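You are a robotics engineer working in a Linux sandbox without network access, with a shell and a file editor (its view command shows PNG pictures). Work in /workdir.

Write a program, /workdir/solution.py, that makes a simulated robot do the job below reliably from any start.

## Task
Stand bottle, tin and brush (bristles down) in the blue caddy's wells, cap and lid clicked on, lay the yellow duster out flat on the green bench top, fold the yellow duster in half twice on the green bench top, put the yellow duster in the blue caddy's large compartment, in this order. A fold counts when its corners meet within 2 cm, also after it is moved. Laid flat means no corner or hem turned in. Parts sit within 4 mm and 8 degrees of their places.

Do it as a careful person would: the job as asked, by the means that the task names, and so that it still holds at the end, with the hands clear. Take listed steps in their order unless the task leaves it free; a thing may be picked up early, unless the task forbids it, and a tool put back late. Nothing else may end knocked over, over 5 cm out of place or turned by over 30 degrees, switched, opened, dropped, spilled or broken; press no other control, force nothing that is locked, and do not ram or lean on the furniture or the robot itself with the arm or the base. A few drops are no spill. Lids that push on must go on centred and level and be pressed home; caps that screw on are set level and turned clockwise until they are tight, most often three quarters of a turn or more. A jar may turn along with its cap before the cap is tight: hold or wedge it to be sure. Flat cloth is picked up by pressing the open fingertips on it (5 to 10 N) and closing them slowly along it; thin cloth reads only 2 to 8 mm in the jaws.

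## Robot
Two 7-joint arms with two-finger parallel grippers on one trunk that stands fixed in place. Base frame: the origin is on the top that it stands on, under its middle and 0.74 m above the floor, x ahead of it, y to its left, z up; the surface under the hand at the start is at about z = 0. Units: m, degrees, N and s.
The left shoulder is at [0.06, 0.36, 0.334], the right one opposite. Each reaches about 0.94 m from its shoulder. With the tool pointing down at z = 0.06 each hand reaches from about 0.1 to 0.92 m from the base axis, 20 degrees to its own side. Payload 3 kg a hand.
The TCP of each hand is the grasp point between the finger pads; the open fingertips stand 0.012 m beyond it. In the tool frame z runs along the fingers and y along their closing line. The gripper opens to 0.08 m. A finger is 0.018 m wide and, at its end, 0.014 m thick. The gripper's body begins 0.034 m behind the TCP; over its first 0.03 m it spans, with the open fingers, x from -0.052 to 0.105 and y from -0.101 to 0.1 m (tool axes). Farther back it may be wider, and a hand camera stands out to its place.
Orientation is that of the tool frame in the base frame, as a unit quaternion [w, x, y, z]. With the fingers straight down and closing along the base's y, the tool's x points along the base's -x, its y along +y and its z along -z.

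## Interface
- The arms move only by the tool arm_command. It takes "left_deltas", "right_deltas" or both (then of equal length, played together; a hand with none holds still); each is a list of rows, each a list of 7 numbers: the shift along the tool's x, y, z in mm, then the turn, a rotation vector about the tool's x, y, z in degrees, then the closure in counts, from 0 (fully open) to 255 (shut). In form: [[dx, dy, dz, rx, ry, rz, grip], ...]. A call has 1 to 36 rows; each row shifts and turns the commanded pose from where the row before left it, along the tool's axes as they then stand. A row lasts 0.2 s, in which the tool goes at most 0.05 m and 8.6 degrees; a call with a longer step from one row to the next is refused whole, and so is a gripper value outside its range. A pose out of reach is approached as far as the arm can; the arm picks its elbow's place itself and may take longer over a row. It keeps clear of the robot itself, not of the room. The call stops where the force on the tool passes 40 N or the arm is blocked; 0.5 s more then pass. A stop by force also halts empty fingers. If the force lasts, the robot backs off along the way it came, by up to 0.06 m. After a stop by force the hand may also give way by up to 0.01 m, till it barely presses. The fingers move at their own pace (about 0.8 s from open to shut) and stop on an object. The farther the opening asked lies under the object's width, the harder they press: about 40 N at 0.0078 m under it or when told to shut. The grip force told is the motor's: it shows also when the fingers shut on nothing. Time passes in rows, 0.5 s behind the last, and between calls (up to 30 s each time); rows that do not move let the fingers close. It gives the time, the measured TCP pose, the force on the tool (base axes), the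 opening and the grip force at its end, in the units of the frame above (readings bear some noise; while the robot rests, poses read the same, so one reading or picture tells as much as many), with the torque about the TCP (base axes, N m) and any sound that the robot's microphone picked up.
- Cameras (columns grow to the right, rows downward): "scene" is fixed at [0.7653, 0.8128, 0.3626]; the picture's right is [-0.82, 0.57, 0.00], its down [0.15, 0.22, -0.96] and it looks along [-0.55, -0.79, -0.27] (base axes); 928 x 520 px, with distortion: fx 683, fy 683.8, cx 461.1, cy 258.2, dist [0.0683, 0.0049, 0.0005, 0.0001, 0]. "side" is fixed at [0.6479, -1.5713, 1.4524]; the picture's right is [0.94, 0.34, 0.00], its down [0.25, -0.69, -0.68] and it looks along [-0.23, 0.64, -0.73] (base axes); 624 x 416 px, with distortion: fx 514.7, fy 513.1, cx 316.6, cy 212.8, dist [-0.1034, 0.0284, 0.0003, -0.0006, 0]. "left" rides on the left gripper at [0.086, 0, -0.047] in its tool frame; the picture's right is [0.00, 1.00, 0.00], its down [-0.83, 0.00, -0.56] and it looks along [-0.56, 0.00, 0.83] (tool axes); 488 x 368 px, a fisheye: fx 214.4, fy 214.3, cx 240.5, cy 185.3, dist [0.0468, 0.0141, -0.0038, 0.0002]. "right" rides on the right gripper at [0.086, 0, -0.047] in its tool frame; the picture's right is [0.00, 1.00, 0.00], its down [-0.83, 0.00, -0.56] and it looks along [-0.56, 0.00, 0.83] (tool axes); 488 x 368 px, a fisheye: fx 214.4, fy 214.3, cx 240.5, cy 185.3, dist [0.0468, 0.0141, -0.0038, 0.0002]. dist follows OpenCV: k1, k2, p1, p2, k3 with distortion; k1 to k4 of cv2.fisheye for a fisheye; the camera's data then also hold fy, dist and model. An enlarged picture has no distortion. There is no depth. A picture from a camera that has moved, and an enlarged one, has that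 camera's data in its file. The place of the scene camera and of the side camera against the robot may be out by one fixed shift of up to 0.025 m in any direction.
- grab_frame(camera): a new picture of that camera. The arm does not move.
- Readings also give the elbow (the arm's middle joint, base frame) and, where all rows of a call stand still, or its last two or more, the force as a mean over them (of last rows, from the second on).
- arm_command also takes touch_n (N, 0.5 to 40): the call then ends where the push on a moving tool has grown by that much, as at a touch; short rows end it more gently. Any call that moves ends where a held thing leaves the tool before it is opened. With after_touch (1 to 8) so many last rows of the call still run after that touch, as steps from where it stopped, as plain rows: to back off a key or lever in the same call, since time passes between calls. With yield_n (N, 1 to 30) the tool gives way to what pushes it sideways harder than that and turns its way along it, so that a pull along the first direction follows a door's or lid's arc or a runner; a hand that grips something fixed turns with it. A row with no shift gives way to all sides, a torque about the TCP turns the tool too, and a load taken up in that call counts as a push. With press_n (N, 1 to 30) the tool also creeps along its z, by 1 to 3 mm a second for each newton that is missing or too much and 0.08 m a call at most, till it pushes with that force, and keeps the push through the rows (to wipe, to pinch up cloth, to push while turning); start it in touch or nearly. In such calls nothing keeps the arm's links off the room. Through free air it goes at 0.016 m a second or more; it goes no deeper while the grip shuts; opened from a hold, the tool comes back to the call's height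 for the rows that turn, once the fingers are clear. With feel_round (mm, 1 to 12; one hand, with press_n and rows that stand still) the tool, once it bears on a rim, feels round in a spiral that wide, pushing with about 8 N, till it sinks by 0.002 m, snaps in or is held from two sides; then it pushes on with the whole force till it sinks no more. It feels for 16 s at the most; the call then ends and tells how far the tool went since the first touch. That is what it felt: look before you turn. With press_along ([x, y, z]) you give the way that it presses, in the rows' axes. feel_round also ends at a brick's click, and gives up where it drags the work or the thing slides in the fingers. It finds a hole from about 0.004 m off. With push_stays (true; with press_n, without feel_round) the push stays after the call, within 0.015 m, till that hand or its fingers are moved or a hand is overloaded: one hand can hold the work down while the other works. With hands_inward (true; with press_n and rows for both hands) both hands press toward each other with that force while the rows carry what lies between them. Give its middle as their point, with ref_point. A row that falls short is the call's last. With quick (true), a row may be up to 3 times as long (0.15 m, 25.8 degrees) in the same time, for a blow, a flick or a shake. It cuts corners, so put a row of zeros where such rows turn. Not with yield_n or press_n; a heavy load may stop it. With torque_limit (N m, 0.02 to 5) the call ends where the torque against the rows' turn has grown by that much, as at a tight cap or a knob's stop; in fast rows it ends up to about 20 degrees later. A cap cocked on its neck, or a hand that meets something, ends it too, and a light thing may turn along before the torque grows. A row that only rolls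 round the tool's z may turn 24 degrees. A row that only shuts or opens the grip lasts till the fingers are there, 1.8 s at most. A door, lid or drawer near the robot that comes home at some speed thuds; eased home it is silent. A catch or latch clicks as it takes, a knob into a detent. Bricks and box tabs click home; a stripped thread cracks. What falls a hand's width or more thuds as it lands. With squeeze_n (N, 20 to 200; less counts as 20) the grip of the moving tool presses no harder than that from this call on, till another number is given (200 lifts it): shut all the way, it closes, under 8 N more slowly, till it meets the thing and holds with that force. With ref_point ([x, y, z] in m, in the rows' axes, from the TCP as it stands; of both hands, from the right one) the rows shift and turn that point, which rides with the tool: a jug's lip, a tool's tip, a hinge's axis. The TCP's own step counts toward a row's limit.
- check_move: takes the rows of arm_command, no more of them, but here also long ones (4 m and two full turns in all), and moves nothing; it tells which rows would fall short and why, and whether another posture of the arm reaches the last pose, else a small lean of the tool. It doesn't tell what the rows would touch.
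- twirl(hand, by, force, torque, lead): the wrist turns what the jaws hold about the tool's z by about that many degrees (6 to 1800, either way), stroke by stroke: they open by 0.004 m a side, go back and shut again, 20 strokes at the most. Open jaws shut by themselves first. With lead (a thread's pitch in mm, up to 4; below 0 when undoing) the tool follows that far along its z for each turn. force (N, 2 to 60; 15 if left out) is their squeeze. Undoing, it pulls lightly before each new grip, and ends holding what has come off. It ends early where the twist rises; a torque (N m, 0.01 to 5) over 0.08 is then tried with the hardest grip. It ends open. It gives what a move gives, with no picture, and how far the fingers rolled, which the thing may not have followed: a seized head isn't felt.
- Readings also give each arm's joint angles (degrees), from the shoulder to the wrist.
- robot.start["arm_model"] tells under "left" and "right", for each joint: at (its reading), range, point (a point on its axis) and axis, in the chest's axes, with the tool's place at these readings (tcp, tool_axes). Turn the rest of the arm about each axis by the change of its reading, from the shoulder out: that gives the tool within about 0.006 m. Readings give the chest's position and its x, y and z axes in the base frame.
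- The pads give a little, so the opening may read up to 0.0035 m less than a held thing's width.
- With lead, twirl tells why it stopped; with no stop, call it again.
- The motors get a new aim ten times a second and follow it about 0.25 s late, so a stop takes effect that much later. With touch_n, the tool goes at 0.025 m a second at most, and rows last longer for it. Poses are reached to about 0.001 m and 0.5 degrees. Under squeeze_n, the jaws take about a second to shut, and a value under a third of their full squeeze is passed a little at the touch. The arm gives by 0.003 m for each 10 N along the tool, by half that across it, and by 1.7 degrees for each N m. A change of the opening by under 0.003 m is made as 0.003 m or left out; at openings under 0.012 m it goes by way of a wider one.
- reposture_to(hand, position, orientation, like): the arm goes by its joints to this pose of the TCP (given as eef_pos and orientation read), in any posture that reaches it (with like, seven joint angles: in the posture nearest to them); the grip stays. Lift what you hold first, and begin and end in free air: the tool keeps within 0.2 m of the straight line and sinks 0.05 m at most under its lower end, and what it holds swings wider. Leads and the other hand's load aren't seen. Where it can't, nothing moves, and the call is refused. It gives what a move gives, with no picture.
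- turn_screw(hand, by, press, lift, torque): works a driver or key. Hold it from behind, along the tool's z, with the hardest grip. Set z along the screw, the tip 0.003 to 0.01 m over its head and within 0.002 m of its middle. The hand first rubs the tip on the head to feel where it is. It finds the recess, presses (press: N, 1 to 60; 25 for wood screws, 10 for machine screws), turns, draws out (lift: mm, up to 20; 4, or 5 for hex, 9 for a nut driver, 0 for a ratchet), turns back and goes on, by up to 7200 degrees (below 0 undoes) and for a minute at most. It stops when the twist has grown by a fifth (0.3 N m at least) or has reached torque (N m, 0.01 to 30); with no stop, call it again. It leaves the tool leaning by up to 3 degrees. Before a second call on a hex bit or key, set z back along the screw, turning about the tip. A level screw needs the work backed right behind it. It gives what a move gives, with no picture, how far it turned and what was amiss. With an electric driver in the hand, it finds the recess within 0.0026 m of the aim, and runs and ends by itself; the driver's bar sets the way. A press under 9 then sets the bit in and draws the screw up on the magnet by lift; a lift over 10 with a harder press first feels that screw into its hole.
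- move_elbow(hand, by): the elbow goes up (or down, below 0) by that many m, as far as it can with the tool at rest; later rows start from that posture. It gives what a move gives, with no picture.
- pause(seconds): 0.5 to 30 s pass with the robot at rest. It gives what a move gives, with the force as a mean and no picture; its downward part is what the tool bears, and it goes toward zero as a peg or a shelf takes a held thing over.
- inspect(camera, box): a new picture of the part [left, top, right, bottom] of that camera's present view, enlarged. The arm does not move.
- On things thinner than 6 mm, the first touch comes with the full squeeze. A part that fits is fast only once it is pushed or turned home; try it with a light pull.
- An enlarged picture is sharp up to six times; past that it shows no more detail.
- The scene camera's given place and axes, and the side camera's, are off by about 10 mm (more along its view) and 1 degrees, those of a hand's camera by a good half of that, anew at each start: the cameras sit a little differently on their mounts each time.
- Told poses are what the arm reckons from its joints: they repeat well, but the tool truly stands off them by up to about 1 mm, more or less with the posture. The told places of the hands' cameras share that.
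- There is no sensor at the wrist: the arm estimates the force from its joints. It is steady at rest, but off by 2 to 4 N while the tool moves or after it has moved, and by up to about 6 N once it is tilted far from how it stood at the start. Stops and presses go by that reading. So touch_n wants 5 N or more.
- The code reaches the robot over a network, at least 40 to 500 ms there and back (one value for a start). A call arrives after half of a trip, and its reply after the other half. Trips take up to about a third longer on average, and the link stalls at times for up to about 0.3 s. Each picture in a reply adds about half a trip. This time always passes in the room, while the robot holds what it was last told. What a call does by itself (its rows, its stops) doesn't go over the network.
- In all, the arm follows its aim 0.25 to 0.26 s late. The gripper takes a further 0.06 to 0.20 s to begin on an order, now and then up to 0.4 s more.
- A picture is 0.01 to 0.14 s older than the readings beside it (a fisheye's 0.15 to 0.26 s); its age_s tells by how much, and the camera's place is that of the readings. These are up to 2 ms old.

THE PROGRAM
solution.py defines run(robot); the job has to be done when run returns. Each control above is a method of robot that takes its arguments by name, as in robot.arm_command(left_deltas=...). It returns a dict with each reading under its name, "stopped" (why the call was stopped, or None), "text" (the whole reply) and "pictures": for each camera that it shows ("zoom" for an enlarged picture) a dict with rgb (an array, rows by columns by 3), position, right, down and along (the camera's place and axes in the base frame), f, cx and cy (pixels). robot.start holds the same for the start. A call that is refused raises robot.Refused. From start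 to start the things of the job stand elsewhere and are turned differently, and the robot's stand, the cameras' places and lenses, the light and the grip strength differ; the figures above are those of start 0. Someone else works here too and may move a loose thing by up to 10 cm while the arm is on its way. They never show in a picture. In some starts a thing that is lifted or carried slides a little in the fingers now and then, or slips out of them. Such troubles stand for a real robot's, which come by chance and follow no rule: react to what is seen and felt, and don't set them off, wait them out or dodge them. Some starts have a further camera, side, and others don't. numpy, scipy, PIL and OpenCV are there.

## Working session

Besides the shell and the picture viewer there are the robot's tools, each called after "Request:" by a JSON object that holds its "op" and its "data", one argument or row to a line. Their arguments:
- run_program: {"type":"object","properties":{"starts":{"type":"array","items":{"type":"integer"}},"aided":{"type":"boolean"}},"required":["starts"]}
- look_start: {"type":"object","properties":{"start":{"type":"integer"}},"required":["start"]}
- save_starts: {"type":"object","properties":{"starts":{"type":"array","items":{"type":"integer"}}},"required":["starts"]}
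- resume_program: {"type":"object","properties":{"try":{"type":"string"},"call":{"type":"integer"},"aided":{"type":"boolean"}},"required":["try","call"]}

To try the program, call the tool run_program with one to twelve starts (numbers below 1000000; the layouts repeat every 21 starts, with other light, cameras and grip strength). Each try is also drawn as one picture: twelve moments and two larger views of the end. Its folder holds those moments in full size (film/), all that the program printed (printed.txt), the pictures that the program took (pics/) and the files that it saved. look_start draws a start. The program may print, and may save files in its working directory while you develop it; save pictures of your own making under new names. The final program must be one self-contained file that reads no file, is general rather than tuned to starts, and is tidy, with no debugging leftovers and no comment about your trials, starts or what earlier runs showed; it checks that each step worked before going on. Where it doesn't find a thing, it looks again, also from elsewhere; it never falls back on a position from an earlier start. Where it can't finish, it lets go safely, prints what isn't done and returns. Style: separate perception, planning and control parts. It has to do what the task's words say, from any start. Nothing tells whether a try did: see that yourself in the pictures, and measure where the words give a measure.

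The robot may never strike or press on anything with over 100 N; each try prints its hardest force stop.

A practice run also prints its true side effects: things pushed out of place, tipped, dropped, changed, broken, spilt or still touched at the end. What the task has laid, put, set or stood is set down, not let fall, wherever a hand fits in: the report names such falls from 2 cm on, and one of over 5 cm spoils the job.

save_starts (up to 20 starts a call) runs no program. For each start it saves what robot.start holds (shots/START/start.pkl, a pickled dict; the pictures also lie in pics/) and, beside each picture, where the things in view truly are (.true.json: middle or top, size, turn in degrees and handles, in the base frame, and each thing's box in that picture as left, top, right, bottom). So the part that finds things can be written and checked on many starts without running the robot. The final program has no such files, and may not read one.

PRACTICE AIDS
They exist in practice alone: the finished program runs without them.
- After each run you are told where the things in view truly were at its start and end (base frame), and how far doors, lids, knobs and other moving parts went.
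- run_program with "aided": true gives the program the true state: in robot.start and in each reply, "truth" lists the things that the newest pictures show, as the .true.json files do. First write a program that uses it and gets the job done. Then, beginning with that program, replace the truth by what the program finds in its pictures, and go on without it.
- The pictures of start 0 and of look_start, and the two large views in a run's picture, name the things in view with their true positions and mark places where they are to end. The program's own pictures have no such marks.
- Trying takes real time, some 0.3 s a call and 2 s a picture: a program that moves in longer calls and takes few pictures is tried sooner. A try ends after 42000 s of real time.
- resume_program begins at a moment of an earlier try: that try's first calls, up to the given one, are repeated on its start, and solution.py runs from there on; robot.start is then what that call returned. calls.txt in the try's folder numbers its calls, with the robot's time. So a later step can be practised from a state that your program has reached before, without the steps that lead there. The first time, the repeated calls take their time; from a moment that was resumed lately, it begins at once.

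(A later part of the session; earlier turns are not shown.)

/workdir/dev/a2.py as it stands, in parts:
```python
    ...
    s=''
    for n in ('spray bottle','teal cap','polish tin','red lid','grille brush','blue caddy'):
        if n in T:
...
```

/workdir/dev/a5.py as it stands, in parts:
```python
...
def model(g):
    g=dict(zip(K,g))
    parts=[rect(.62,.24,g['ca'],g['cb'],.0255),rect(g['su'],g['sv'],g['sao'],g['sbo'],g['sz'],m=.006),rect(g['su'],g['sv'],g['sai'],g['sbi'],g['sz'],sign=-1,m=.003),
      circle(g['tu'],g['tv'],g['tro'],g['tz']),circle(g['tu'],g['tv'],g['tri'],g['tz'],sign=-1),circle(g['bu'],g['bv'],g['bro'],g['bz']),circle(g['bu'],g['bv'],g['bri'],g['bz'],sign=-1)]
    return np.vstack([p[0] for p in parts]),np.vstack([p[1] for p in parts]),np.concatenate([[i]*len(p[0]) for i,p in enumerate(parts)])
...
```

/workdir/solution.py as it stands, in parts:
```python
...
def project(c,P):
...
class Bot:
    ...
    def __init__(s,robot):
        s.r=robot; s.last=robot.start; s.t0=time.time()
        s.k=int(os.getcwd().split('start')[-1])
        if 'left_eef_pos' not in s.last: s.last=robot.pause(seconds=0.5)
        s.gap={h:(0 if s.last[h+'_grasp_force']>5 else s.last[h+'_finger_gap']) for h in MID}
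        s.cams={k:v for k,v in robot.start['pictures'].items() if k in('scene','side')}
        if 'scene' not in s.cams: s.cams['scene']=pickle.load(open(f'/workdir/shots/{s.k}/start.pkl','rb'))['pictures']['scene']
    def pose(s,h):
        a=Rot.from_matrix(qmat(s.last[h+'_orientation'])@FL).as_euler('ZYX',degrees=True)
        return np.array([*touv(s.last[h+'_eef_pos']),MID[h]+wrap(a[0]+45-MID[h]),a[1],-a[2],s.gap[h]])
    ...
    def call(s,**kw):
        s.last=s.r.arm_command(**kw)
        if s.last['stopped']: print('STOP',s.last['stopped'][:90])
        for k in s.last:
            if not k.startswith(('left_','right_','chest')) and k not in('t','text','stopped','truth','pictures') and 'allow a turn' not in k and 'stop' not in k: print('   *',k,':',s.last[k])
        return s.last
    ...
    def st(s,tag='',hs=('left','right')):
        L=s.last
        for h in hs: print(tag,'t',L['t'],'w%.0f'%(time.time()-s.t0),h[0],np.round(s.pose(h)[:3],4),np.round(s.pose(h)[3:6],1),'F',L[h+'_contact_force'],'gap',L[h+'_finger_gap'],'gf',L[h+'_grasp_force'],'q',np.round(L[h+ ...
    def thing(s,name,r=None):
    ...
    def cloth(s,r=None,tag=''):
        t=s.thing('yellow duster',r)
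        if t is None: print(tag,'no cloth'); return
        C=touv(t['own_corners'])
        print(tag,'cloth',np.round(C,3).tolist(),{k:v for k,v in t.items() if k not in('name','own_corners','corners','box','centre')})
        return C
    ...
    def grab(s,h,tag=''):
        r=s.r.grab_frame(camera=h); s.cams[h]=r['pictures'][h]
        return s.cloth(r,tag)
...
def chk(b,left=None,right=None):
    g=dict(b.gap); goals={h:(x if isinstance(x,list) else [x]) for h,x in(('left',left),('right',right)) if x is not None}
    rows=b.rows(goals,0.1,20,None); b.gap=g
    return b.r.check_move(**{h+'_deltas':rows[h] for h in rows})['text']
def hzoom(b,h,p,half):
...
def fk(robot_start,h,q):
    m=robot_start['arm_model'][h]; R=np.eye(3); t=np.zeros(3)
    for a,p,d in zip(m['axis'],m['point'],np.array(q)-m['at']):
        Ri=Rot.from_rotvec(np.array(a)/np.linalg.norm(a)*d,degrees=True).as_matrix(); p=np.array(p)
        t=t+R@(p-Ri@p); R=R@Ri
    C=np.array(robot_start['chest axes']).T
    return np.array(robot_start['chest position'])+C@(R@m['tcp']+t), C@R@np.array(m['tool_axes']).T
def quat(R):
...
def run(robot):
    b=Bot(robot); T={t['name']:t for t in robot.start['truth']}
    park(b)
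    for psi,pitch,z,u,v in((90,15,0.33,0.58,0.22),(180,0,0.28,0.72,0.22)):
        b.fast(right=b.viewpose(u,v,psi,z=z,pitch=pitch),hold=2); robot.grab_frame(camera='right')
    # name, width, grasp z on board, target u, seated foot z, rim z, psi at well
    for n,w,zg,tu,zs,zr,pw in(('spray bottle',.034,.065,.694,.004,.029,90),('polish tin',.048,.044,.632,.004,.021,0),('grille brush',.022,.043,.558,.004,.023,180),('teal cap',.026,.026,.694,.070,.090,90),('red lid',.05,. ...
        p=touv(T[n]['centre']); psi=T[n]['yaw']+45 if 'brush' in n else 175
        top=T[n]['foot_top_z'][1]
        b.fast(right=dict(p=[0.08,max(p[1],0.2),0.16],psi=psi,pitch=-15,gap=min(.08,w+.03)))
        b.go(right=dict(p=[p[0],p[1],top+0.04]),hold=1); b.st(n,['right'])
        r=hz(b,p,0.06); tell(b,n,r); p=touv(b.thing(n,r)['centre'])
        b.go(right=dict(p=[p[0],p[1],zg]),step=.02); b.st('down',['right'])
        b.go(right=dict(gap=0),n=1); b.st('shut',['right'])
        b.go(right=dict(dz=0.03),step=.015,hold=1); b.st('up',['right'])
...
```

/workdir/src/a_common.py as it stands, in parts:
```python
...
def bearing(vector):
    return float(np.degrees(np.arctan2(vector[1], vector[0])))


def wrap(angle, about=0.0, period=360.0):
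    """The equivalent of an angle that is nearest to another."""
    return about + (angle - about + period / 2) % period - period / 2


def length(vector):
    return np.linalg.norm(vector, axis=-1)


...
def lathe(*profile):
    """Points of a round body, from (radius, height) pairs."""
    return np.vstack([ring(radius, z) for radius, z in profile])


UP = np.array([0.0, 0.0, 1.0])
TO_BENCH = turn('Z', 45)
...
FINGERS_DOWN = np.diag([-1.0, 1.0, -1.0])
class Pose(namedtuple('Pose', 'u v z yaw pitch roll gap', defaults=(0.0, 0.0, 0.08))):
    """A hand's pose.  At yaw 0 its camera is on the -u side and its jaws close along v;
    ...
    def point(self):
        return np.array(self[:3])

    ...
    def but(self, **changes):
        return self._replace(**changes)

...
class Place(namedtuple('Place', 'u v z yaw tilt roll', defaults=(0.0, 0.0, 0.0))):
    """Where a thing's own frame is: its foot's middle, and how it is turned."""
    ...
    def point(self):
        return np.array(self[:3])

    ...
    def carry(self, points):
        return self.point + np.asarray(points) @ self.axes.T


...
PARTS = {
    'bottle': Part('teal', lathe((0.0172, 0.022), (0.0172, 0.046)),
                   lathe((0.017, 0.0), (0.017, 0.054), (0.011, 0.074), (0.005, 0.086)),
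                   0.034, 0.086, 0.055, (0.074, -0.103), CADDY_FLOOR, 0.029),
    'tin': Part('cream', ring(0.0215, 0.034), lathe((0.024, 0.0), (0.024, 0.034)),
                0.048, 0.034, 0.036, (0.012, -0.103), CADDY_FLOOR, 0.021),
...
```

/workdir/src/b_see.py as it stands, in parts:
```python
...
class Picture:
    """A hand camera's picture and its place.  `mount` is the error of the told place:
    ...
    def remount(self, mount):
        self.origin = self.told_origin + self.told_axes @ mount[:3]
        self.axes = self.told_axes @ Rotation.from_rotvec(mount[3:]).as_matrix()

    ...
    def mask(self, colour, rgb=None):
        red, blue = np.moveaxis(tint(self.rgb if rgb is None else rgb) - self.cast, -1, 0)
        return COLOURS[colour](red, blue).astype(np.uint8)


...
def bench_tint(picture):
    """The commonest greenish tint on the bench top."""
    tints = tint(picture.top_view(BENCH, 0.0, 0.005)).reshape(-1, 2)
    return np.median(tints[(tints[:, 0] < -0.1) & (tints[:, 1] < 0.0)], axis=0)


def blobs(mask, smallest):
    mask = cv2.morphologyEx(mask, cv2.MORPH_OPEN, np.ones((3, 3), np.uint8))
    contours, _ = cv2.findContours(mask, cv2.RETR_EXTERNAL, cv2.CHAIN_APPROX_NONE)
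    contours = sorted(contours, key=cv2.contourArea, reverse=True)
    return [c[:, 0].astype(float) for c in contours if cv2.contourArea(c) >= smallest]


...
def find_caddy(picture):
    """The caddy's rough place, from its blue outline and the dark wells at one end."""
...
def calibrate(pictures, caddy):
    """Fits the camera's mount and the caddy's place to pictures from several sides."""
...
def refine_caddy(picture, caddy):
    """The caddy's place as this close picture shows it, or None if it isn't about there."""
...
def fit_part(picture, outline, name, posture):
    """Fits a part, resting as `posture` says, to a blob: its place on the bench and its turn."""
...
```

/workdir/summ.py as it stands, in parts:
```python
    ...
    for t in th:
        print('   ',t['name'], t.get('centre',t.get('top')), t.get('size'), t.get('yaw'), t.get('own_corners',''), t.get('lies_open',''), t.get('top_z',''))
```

View /workdir/my/a.jpg

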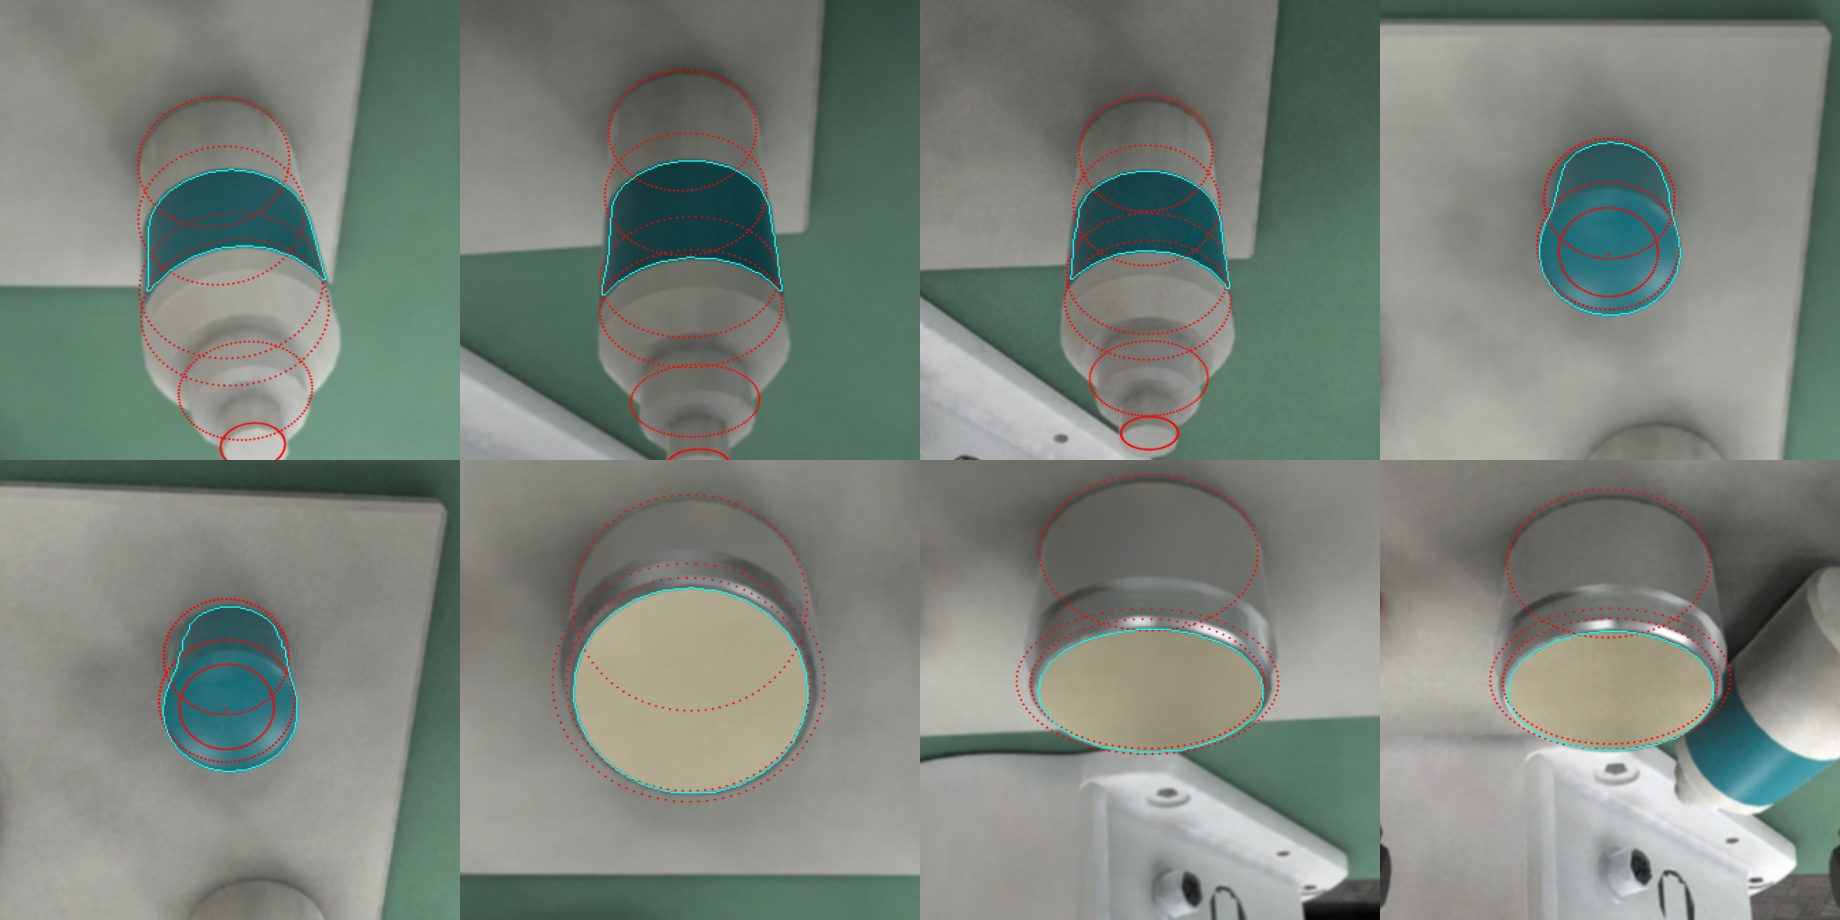

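View /workdir/my/b.jpg

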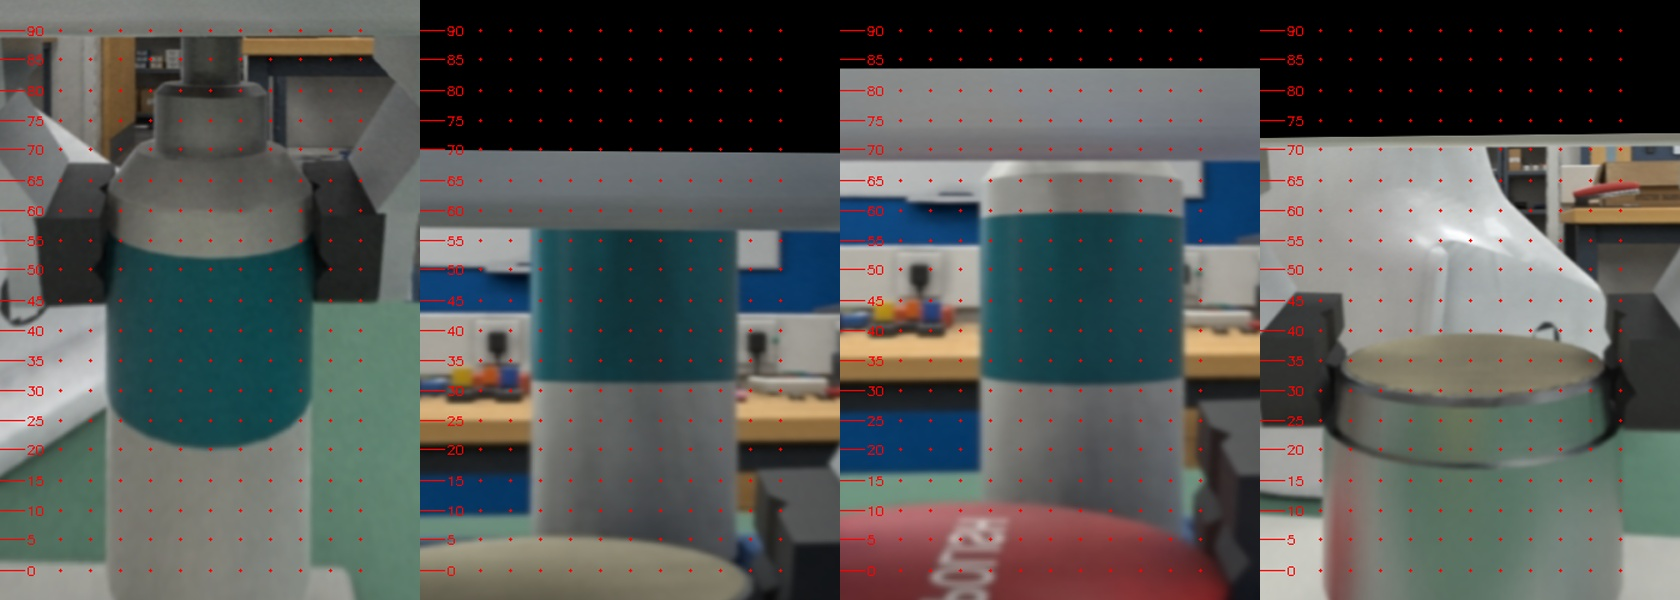

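```bash
cd /workdir && python3 - <<'E'
s=open('src/a_common.py').read()
s=s.replace("lathe((0.0172, 0.022), (0.0172, 0.046))","lathe((0.0171, 0.0285), (0.0171, 0.056))").replace("lathe((0.017, 0.0), (0.017, 0.054), (0.011, 0.074), (0.005, 0.086))","lathe((0.017, 0.0), (0.017, 0.063), (0.0095, 0.079), (0.005, 0.086))")
open('src/a_common.py','w').write(s)
E
cat > src/d_control.py <<'E'
# ======================================================================================
# Control
# ======================================================================================

HANDS = ('left', 'right')
ROW_TIME = 0.2
Pace = namedtuple('Pace', 'speed spin quick')        # m/s, degrees/s, whether rows are quick ones
FAST, BRISK = Pace(0.40, 90, True), Pace(0.23, 41, False)
STEADY, SLOW = Pace(0.14, 41, False), Pace(0.025, 10, False)


class Arms:
    """Moves the hands through lists of poses and keeps the newest readings."""

    def __init__(self, robot):
        self.robot = robot
        self.state = robot.start
        self.model = robot.start['arm_model']
        self.chest = np.array(robot.start['chest position'])
        self.aim = {hand: Pose(0, 0, 0, 45, gap=self.gap(hand)) for hand in HANDS}
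        self.sounds = ''

    def gap(self, hand):
        return self.state[hand + '_finger_gap']

    def force(self, hand):
        return TO_BENCH @ self.state[hand + '_contact_force']

    def shoulder(self, hand):
        return TO_BENCH @ (self.chest + self.model[hand]['point'][0])

    def pose(self, hand):
        w, x, y, z = self.state[hand + '_orientation']
        axes = TO_BENCH @ Rotation.from_quat([x, y, z, w]).as_matrix() @ FINGERS_DOWN
        yaw, pitch, roll = Rotation.from_matrix(axes).as_euler('ZYX', degrees=True)
        aim = self.aim[hand]
        return Pose(*TO_BENCH @ self.state[hand + '_eef_pos'], wrap(yaw, aim.yaw), pitch, -roll, aim.gap)

    def rows(self, paths, pace):
        """Rows that lead each hand through its poses, the hands reaching them together."""
        paths = {hand: np.array([self.pose(hand), *(path if isinstance(path, list) else [path])])
                 for hand, path in paths.items()}
        spans = np.array([np.diff(path, axis=0) for path in paths.values()])
        times = np.maximum(length(spans[..., :3]) / pace.speed, np.abs(spans[..., 3:6]).sum(axis=-1) / pace.spin)
        counts = np.maximum(np.ceil(times.max(axis=0) / ROW_TIME - 1e-6), 1).astype(int)
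        rows = {hand: [] for hand in paths}
        for hand, path in paths.items():
            for start, end, count in zip(path, path[1:], counts):
                poses = [Pose(*values) for values in np.linspace(start, end, count + 1)]
                for a, b in zip(poses, poses[1:]):
                    shift = 1000 * (b.point - a.point) @ a.axes
                    spin = Rotation.from_matrix(a.axes.T @ b.axes).as_rotvec(degrees=True)
                    rows[hand].append(np.round([*shift, *spin, 255 * np.clip(1 - end[6] / 0.08, 0, 1)], 4).tolist())
        return rows

    def play(self, rows, **options):
        """Plays rows; False if they were cut short."""
        for first in range(0, len(next(iter(rows.values()))), 36):
            self.note(self.robot.arm_command(**{hand + '_deltas': rows[hand][first:first + 36] for hand in rows},
                                             **options))
            if self.state['stopped'] or any('out of reach' in key for key in self.state):
                return False
        return True

    def note(self, reply):
        self.state = reply
        self.sounds += str(reply.get('heard', ''))

    def move(self, paths, pace=BRISK, rest=0, **options):
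        """Leads hands through poses and lets them rest for so many rows; False if stopped."""
        rows = self.rows(paths, pace)
        for hand, path in paths.items():
            rows[hand] += [[0, 0, 0, 0, 0, 0, rows[hand][-1][6]]] * rest
            self.aim[hand] = path[-1] if isinstance(path, list) else path
        return self.play(rows, **(dict(quick=True) if pace.quick else {}), **options)

    def can_move(self, paths):
        rows = self.rows(paths, Pace(0.5, 100, True))
        reply = self.robot.check_move(**{hand + '_deltas': rows[hand][:36] for hand in rows})
        return 'fall short' not in reply['text']

    def grip(self, hand, gap):
        self.move({hand: self.pose(hand).but(gap=gap)})

    def press(self, hand, force, rows, **options):
        """Presses straight down, however the hand leans."""
        pose = self.pose(hand)
        return self.move({hand: pose}, rest=rows - 1, press_n=force, press_along=(-UP @ pose.axes).tolist(), **options)

    def swing(self, hand, pose, joints):
        """Goes to a pose by the joints, into the posture nearest to the given one."""
        x, y, z, w = Rotation.from_matrix(TO_BENCH.T @ pose.axes).as_quat()
        try:
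            self.note(self.robot.reposture_to(hand=hand, position=(pose.point @ TO_BENCH).tolist(),
                                              orientation=[w, x, y, z], like=[float(q) for q in joints]))
        except self.robot.Refused:
            return False
        self.aim[hand] = pose.but(gap=self.aim[hand].gap)
        return not self.state['stopped']

    def swing_out(self, hand, pose, elbow=30):
        """Goes to a pose with the elbow swung outward, away from the post between the arms."""
        side = 1 if hand == 'right' else -1
        toward = bearing(pose.point - self.shoulder(hand))
        wrist = side * (toward - pose.yaw) + 0.4 * elbow
        return self.swing(hand, pose, [side * (toward - 45) - elbow, 20, elbow, 130, -0.7 * elbow, 40, wrist])


class Eye:
    """The right hand's camera."""

    def __init__(self, robot, arms):
        self.robot, self.arms = robot, arms
        self.mount, self.cast = np.zeros(6), np.zeros(2)
        self.lens = Picture(robot.start['pictures']['right'], self.mount)
        pose = arms.pose('right')
        self.offset, self.attitude = (self.lens.origin - pose.point) @ pose.axes, pose.axes.T @ self.lens.axes

    def over(self, u, v, z, yaw, pitch=20.0):
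        """The hand's pose that puts the camera at a point."""
        return Pose(*(np.array([u, v, z]) - Pose(0, 0, 0, yaw, pitch).axes @ self.offset), yaw, pitch)

    def look(self):
        return Picture(self.robot.grab_frame(camera='right')['pictures']['right'], self.mount, self.cast)

    def zoom(self, point, radius):
        """An enlarged picture of a ball about a point."""
        pose = self.arms.pose('right')
        self.lens.told_origin, self.lens.told_axes = pose.point + pose.axes @ self.offset, pose.axes @ self.attitude
        self.lens.remount(self.mount)
        size = np.array(self.lens.rgb.shape[1::-1])
        half = np.clip(np.arctan(radius / length(point - self.lens.origin)) * self.lens.focal[0], 30, 150)
        middle = np.clip(self.lens.project(np.array(point)), half, size - half)
        box = [int(x) for x in (*(middle - half), *(middle + half))]
        return Picture(self.robot.inspect(camera='right', box=box)['pictures']['zoom'], self.mount, self.cast)


E
cat > dev/hook.py <<'E'
# ---- development hook
import os, time, pickle, builtins, traceback
np.set_printoptions(precision=4,suppress=True,linewidth=220)
_log=None; _t0=time.time()
def log(*a):
    global _log
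    if _log is None: _log=open('log.txt','w')
    _log.write(' '.join(str(x) for x in a)+'\n'); _log.flush()
TN={'bottle':'spray bottle','cap':'teal cap','tin':'polish tin','lid':'red lid','brush':'grille brush','caddy':'blue caddy','duster':'yellow duster'}
class Spy:
    def __init__(s,r):
        s.r=r; s.Refused=r.Refused; s.start=r.start; s.n=0; s.truth={}; s.told={}; s.k=int(os.getcwd().split('start')[-1]); s.keep(r.start)
    def keep(s,o):
        for t in o.get('truth',[]): s.truth[t['name']]=t
        for n,tn in TN.items():
            t=s.truth.get(tn)
            if not t: continue
            if n=='duster': d='%s open %s %s'%(np.round(np.array(t['own_corners'])@TO_BENCH.T,3).tolist(),t.get('lies_open'),t.get('top_z'))
            else: d='%s yaw %s tilt %s'%(np.round(TO_BENCH@t['centre'],4),t['yaw'],t['tilt'])
            if s.told.get(n)!=d: log('      T',n,d); s.told[n]=d
    def at(s,n): return TO_BENCH@s.truth[TN[n]]['centre']
    def __getattr__(s,name):
        f=getattr(s.r,name)
        def call(**kw):
            try: o=f(**kw)
            except s.Refused as e: log('  REFUSED',name,str(e)[:200]); raise
            s.n+=1
            if name in('grab_frame','inspect'): log('  #%d %s'%(s.n,name))
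            elif name=='check_move': log('  #%d check'%s.n,o['text'][:130].replace('\n',' ') if 'fall short' in o['text'] else 'ok')
            else:
                for h in('left','right'):
                    if h+'_deltas' in kw or kw.get('hand')==h:
                        w,x,y,z=o[h+'_orientation']; e=Rotation.from_matrix(TO_BENCH@Rotation.from_quat([x,y,z,w]).as_matrix()@FINGERS_DOWN).as_euler('ZYX',degrees=True)*[1,1,-1]
                        log('  #%d t%.1f w%d %s%s'%(s.n,o['t'],time.time()-_t0,'swing ' if 'hand' in kw else '',h[0]),np.round(TO_BENCH@o[h+'_eef_pos'],4),np.round(e,1),'F',np.round(TO_BENCH@o[h+'_contact_force'],0),'gap',o[h+'_finger_gap'],'gf',round(o[h+'_grasp_force']),'q',np.round(o[h+'_joint angles']).astype(int))
                if o.get('stopped'): log('     STOP',o['stopped'][:100])
                for k in o:
                    if not k.startswith(('left_','right_','chest')) and k not in('t','text','stopped','truth','pictures') and 'allow a turn' not in k and 'stop' not in k: log('     *',k[:50],':',str(o[k])[:110])
            s.keep(o)
            return o
        return call
def fmt(x):
    if isinstance(x,(float,np.floating)): return '%.4f'%x
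    if isinstance(x,np.ndarray): return str(np.round(x,4)).replace('\n','') if x.size<=16 else '<%s>'%(x.shape,)
    if isinstance(x,(tuple,list)): return '('+', '.join(fmt(y) for y in x[:9])+')'
    if isinstance(x,dict): return '{'+', '.join('%s:%s'%(k,fmt(v)) for k,v in x.items())+'}'
    if isinstance(x,(str,int,bool,np.bool_)) or x is None: return str(x)
    return '.'
def trace(owner,*names,enter=False):
    for n in names:
        f=owner[n] if isinstance(owner,dict) else getattr(owner,n)
        def g(*a,_f=f,_n=n,**k):
            if enter: log('>>',_n,fmt(a)[:200])
            r=_f(*a,**k); log('<<' if enter else '   =',_n,'' if enter else [x for x in a if isinstance(x,str)],fmt(r)[:420]); return r
        if isinstance(owner,dict): owner[n]=g
        else: setattr(owner,n,g)
E
cat > dev/build.sh <<'E'
#!/bin/bash
# usage: build.sh [extra files]  -> solution.py
cd /workdir; cat src/*.py "$@" > solution.py; python3 -m py_compile solution.py && wc -l solution.py
E
cat > dev/x26.py <<'E'
def run(robot):
    r=Spy(robot); arms=Arms(r); eye=Eye(r,arms); R='right'
    def go(p,pace=BRISK,**k): return arms.move({R:p},pace,**k)
    arms.swing('left',Pose(-0.125,0.75,0.293,0,5),[45,-40,-70,135,-45,70,-45])
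    go(eye.over(0.40,0.20,0.42,100,20),FAST,rest=1); P=[eye.look()]; eye.cast=P[0].cast=bench_tint(P[0]); c=find_caddy(P[0]); log(fmt(c))
    w=c.carry([0.012,-0.103,0.02])
    for yaw in (0,90,180):
        go(Pose(w[0],w[1],0.15,yaw,-8),FAST,rest=1); P+=[eye.look(),eye.zoom(w,0.11)]
    eye.mount,c,e=calibrate(P,c); log(fmt(eye.mount),fmt(c),e)
    for name,pw in(('bottle',175),('cap',175),('tin',0),('lid',0)):
        part=PARTS[name]; p=r.at(name)
        arms.swing_out(R,Pose(0.07,max(p[1],0.2),0.17,175,-15),35)
        if name=='bottle':
            sc=r.start['pictures']['scene']; d=TO_BENCH.T@np.array([0.07,0.2,0.22])-sc['position']; x=sc['cx']+sc['f']*(d@sc['right'])/(d@sc['along']); y=sc['cy']+sc['f']*(d@sc['down'])/(d@sc['along'])
            r.inspect(camera='scene',box=[int(x-130),int(max(y-73,0)),int(x+130),int(y+73)])
        H=Pose(p[0],p[1],0.008+part.height+0.045,175,-15,0,min(.08,part.width+0.03))
        go(H,rest=1); pic=eye.zoom(p,0.06); p=r.at(name)
        o=min(blobs(pic.mask(part.colour),500),key=lambda o:length(o.mean(0)-pic.project(p))); s=fit_part(pic,o,name,Place(0,0,.008)); log('seen',name,fmt(s),(s.place.point-p)[:2]*1000)
        G=H.but(u=p[0]+0.003,v=p[1],z=0.008+part.grip)
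        go([G.but(z=H.z),G,G.but(gap=0),G.but(gap=0,z=G.z+0.015)],STEADY,rest=1); eye.zoom(p,0.06)
        log('in hand',name,(r.at(name)-arms.pose(R).point)*1000)
        if arms.gap(R)<part.width-0.005: log('missed'); go(H); continue
        w=c.carry([*part.well,part.mouth]); G=G.but(gap=0); z=max(part.mouth+part.grip+0.02,0.11)
        if not go([G.but(z=z),G.but(u=0.08,v=max(G.v,.16),z=z),G.but(u=w[0]-.1,v=w[1],z=z,yaw=pw),G.but(u=w[0],v=w[1],z=part.mouth+part.grip+0.025,yaw=pw)],rest=1): log('lost'); go(arms.pose(R).but(z=.17)); continue
        pic=eye.zoom(w,0.08); log('refined',fmt(refine_caddy(pic,c)))
        off=r.at(name)-arms.pose(R).point; log('in hand',name,off*1000); up=part.height/2-off[2]
        off[:2]=np.round(off[:2]/.001)*.001
        for du in (0.003,0.002,0.001,0.0):
            O=G.but(u=.62+part.well[0]-off[0]+du,v=.137-off[1],z=part.mouth+up+0.004,yaw=pw)
            arms.sounds=''
            go(O); go(O.but(z=part.seat+up-0.005),SLOW,touch_n=8); foot=arms.pose(R).z-up; log('offset',du,'foot',round(foot,4))
            if part.host:
                arms.press(R,15,4); foot=arms.pose(R).z-up; log('pressed foot',round(foot,4))
            eye.zoom(w,0.06)
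            if (foot<part.seat+.004 and not part.host) or arms.sounds: break
            go(arms.pose(R).but(z=O.z))
        q=arms.pose(R).but(gap=part.width+0.012); go([q,q.but(z=0.16)],rest=1); pic=eye.zoom(w,0.08); log('refined',fmt(refine_caddy(pic,c)))
E
bash dev/build.sh dev/hook.py dev/x26.py
```

```text
590 solution.py
```

Request:
{"op": "run_program", "data": {
  "starts": [0,3],
  "aided": true
}}

```text
start 0: the program ran to its end; ended at 125 s after 83 calls; force stops 0; side effects: none; picture: runs/026_start0/film.png
truly, at the start (base frame, m): spray bottle middle [0.041, 0.16, 0.051], turned 134.0 degrees; polish tin middle [0.127, 0.194, 0.025], turned 134.0 degrees; grille brush middle [0.231, 0.296, 0.025], turned 134.0 degrees; teal cap middle [0.098, 0.116, 0.02], turned 134.0 degrees; red lid middle [0.184, 0.25, 0.014], turned 134.0 degrees; yellow duster middle [0.354, -0.015, 0.019], its own corners [[0.332, -0.123, 0.001], [0.287, -0.022, 0.001], [0.302, -0.011, 0.013], [0.46, -0.025, 0.001]], 25% lying open; green bench top top [0.248, -0.177, 0.0], turned 135.0 degrees; blue caddy's large compartment top [0.636, -0.24, 0.004], turned 135.0 degrees; blue caddy middle [0.608, -0.269, 0.013], turned 135.0 degrees
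truly, at the end (base frame, m): spray bottle middle [0.589, -0.395, 0.047], turned 135.0 degrees; polish tin middle [0.546, -0.352, 0.021], turned -41.0 degrees; grille brush middle [0.232, 0.297, 0.025], turned 134.0 degrees; teal cap middle [0.589, -0.395, 0.085], turned 138.0 degrees; red lid middle [0.546, -0.352, 0.037], turned -40.0 degrees; yellow duster middle [0.354, -0.015, 0.019], its own corners [[0.332, -0.123, 0.001], [0.287, -0.022, 0.001], [0.302, -0.011, 0.013], [0.46, -0.025, 0.001]], 25% lying open; green bench top top [0.248, -0.177, 0.0], turned 135.0 degrees; blue caddy's large compartment top [0.637, -0.242, 0.004], turned 135.0 degrees; blue caddy middle [0.609, -0.27, 0.013], turned 135.0 degrees; reader module middle [0.607, -0.383, -0.172], turned 135.0 degrees; side rail middle [0.44, -0.203, -0.172], turned 135.0 degrees; orange t-shirt middle [0.365, -0.671, 0.044], its own corners (two of the hem, then the upper outer ends) [[0.426, -0.599, 0.004], [0.371, -0.692, 0.002], [0.331, -0.523, 0.012], [0.456, -0.665, 0.001]], the middle of its top edge [0.264, -0.727, 0.004], 12% lying open; side rail middle [0.476, -0.167, -0.172], turned -45.0 degrees; panel kit board middle [0.405, -0.238, -0.186], turned 135.0 degrees
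truly, parts that move: brown postal box left front ear turns from 90 (shut) to 0 (open) degrees: -0 at the start, -0 to -0 on the way, -0 at the end; brown postal box inner wall turns from 90 (shut) to 0 (open) degrees: 0 at the start, 0 to 0 on the way, 0 at the end; brown postal box wall top turns from 90 (shut) to 0 (open) degrees: -0 at the start, -0 to -0 on the way, -0 at the end; brown postal box front wall turns from 90 (shut) to 0 (open) degrees: -0 at the start, -0 to -0 on the way, -0 at the end; brown postal box right front ear turns from 90 (shut) to 0 (open) degrees: -0 at the start, -0 to -0 on the way, -0 at the end

start 3: the program ran to its end; ended at 131 s after 87 calls; force stops 0; side effects: none; picture: runs/026_start3/film.png
truly, at the start (base frame, m): spray bottle middle [0.015, 0.152, 0.051], turned 131.0 degrees; polish tin middle [0.102, 0.181, 0.025], turned 131.0 degrees; grille brush middle [0.212, 0.277, 0.025], turned 131.0 degrees; teal cap middle [0.069, 0.105, 0.02], turned 131.0 degrees; red lid middle [0.162, 0.234, 0.014], turned 131.0 degrees; yellow duster middle [0.354, -0.015, 0.019], its own corners [[0.332, -0.123, 0.001], [0.287, -0.022, 0.001], [0.302, -0.011, 0.013], [0.46, -0.025, 0.001]], 25% lying open; green bench top top [0.248, -0.177, 0.0], turned 135.0 degrees; blue caddy's large compartment top [0.636, -0.24, 0.004], turned 135.0 degrees; blue caddy middle [0.608, -0.269, 0.013], turned 135.0 degrees
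truly, at the end (base frame, m): spray bottle middle [0.592, -0.397, 0.047], turned 132.0 degrees; polish tin middle [0.547, -0.352, 0.021], turned -43.0 degrees; grille brush middle [0.198, 0.264, 0.019], turned 133.0 degrees; teal cap middle [0.069, 0.105, 0.02], turned 131.0 degrees; red lid middle [0.547, -0.352, 0.037], turned -40.0 degrees; yellow duster middle [0.354, -0.015, 0.019], its own corners [[0.332, -0.123, 0.001], [0.287, -0.022, 0.001], [0.302, -0.011, 0.013], [0.46, -0.025, 0.001]], 25% lying open; green bench top top [0.248, -0.177, 0.0], turned 135.0 degrees; blue caddy's large compartment top [0.639, -0.242, 0.004], turned 136.0 degrees; blue caddy middle [0.611, -0.271, 0.013], turned 136.0 degrees; lens ring middle [0.674, -0.45, -0.181], turned 135.0 degrees; speaker module middle [0.593, -0.532, -0.172], turned 135.0 degrees; panel kit board middle [0.405, -0.238, -0.186], turned 135.0 degrees; orange t-shirt middle [0.365, -0.671, 0.044], its own corners (two of the hem, then the upper outer ends) [[0.426, -0.599, 0.004], [0.371, -0.692, 0.002], [0.331, -0.523, 0.012], [0.456, -0.665, 0.001]], the middle of its top edge [0.264, -0.727, 0.004], 12% lying open; green terminal plug middle [0.499, -0.633, -0.175], turned 135.0 degrees
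```

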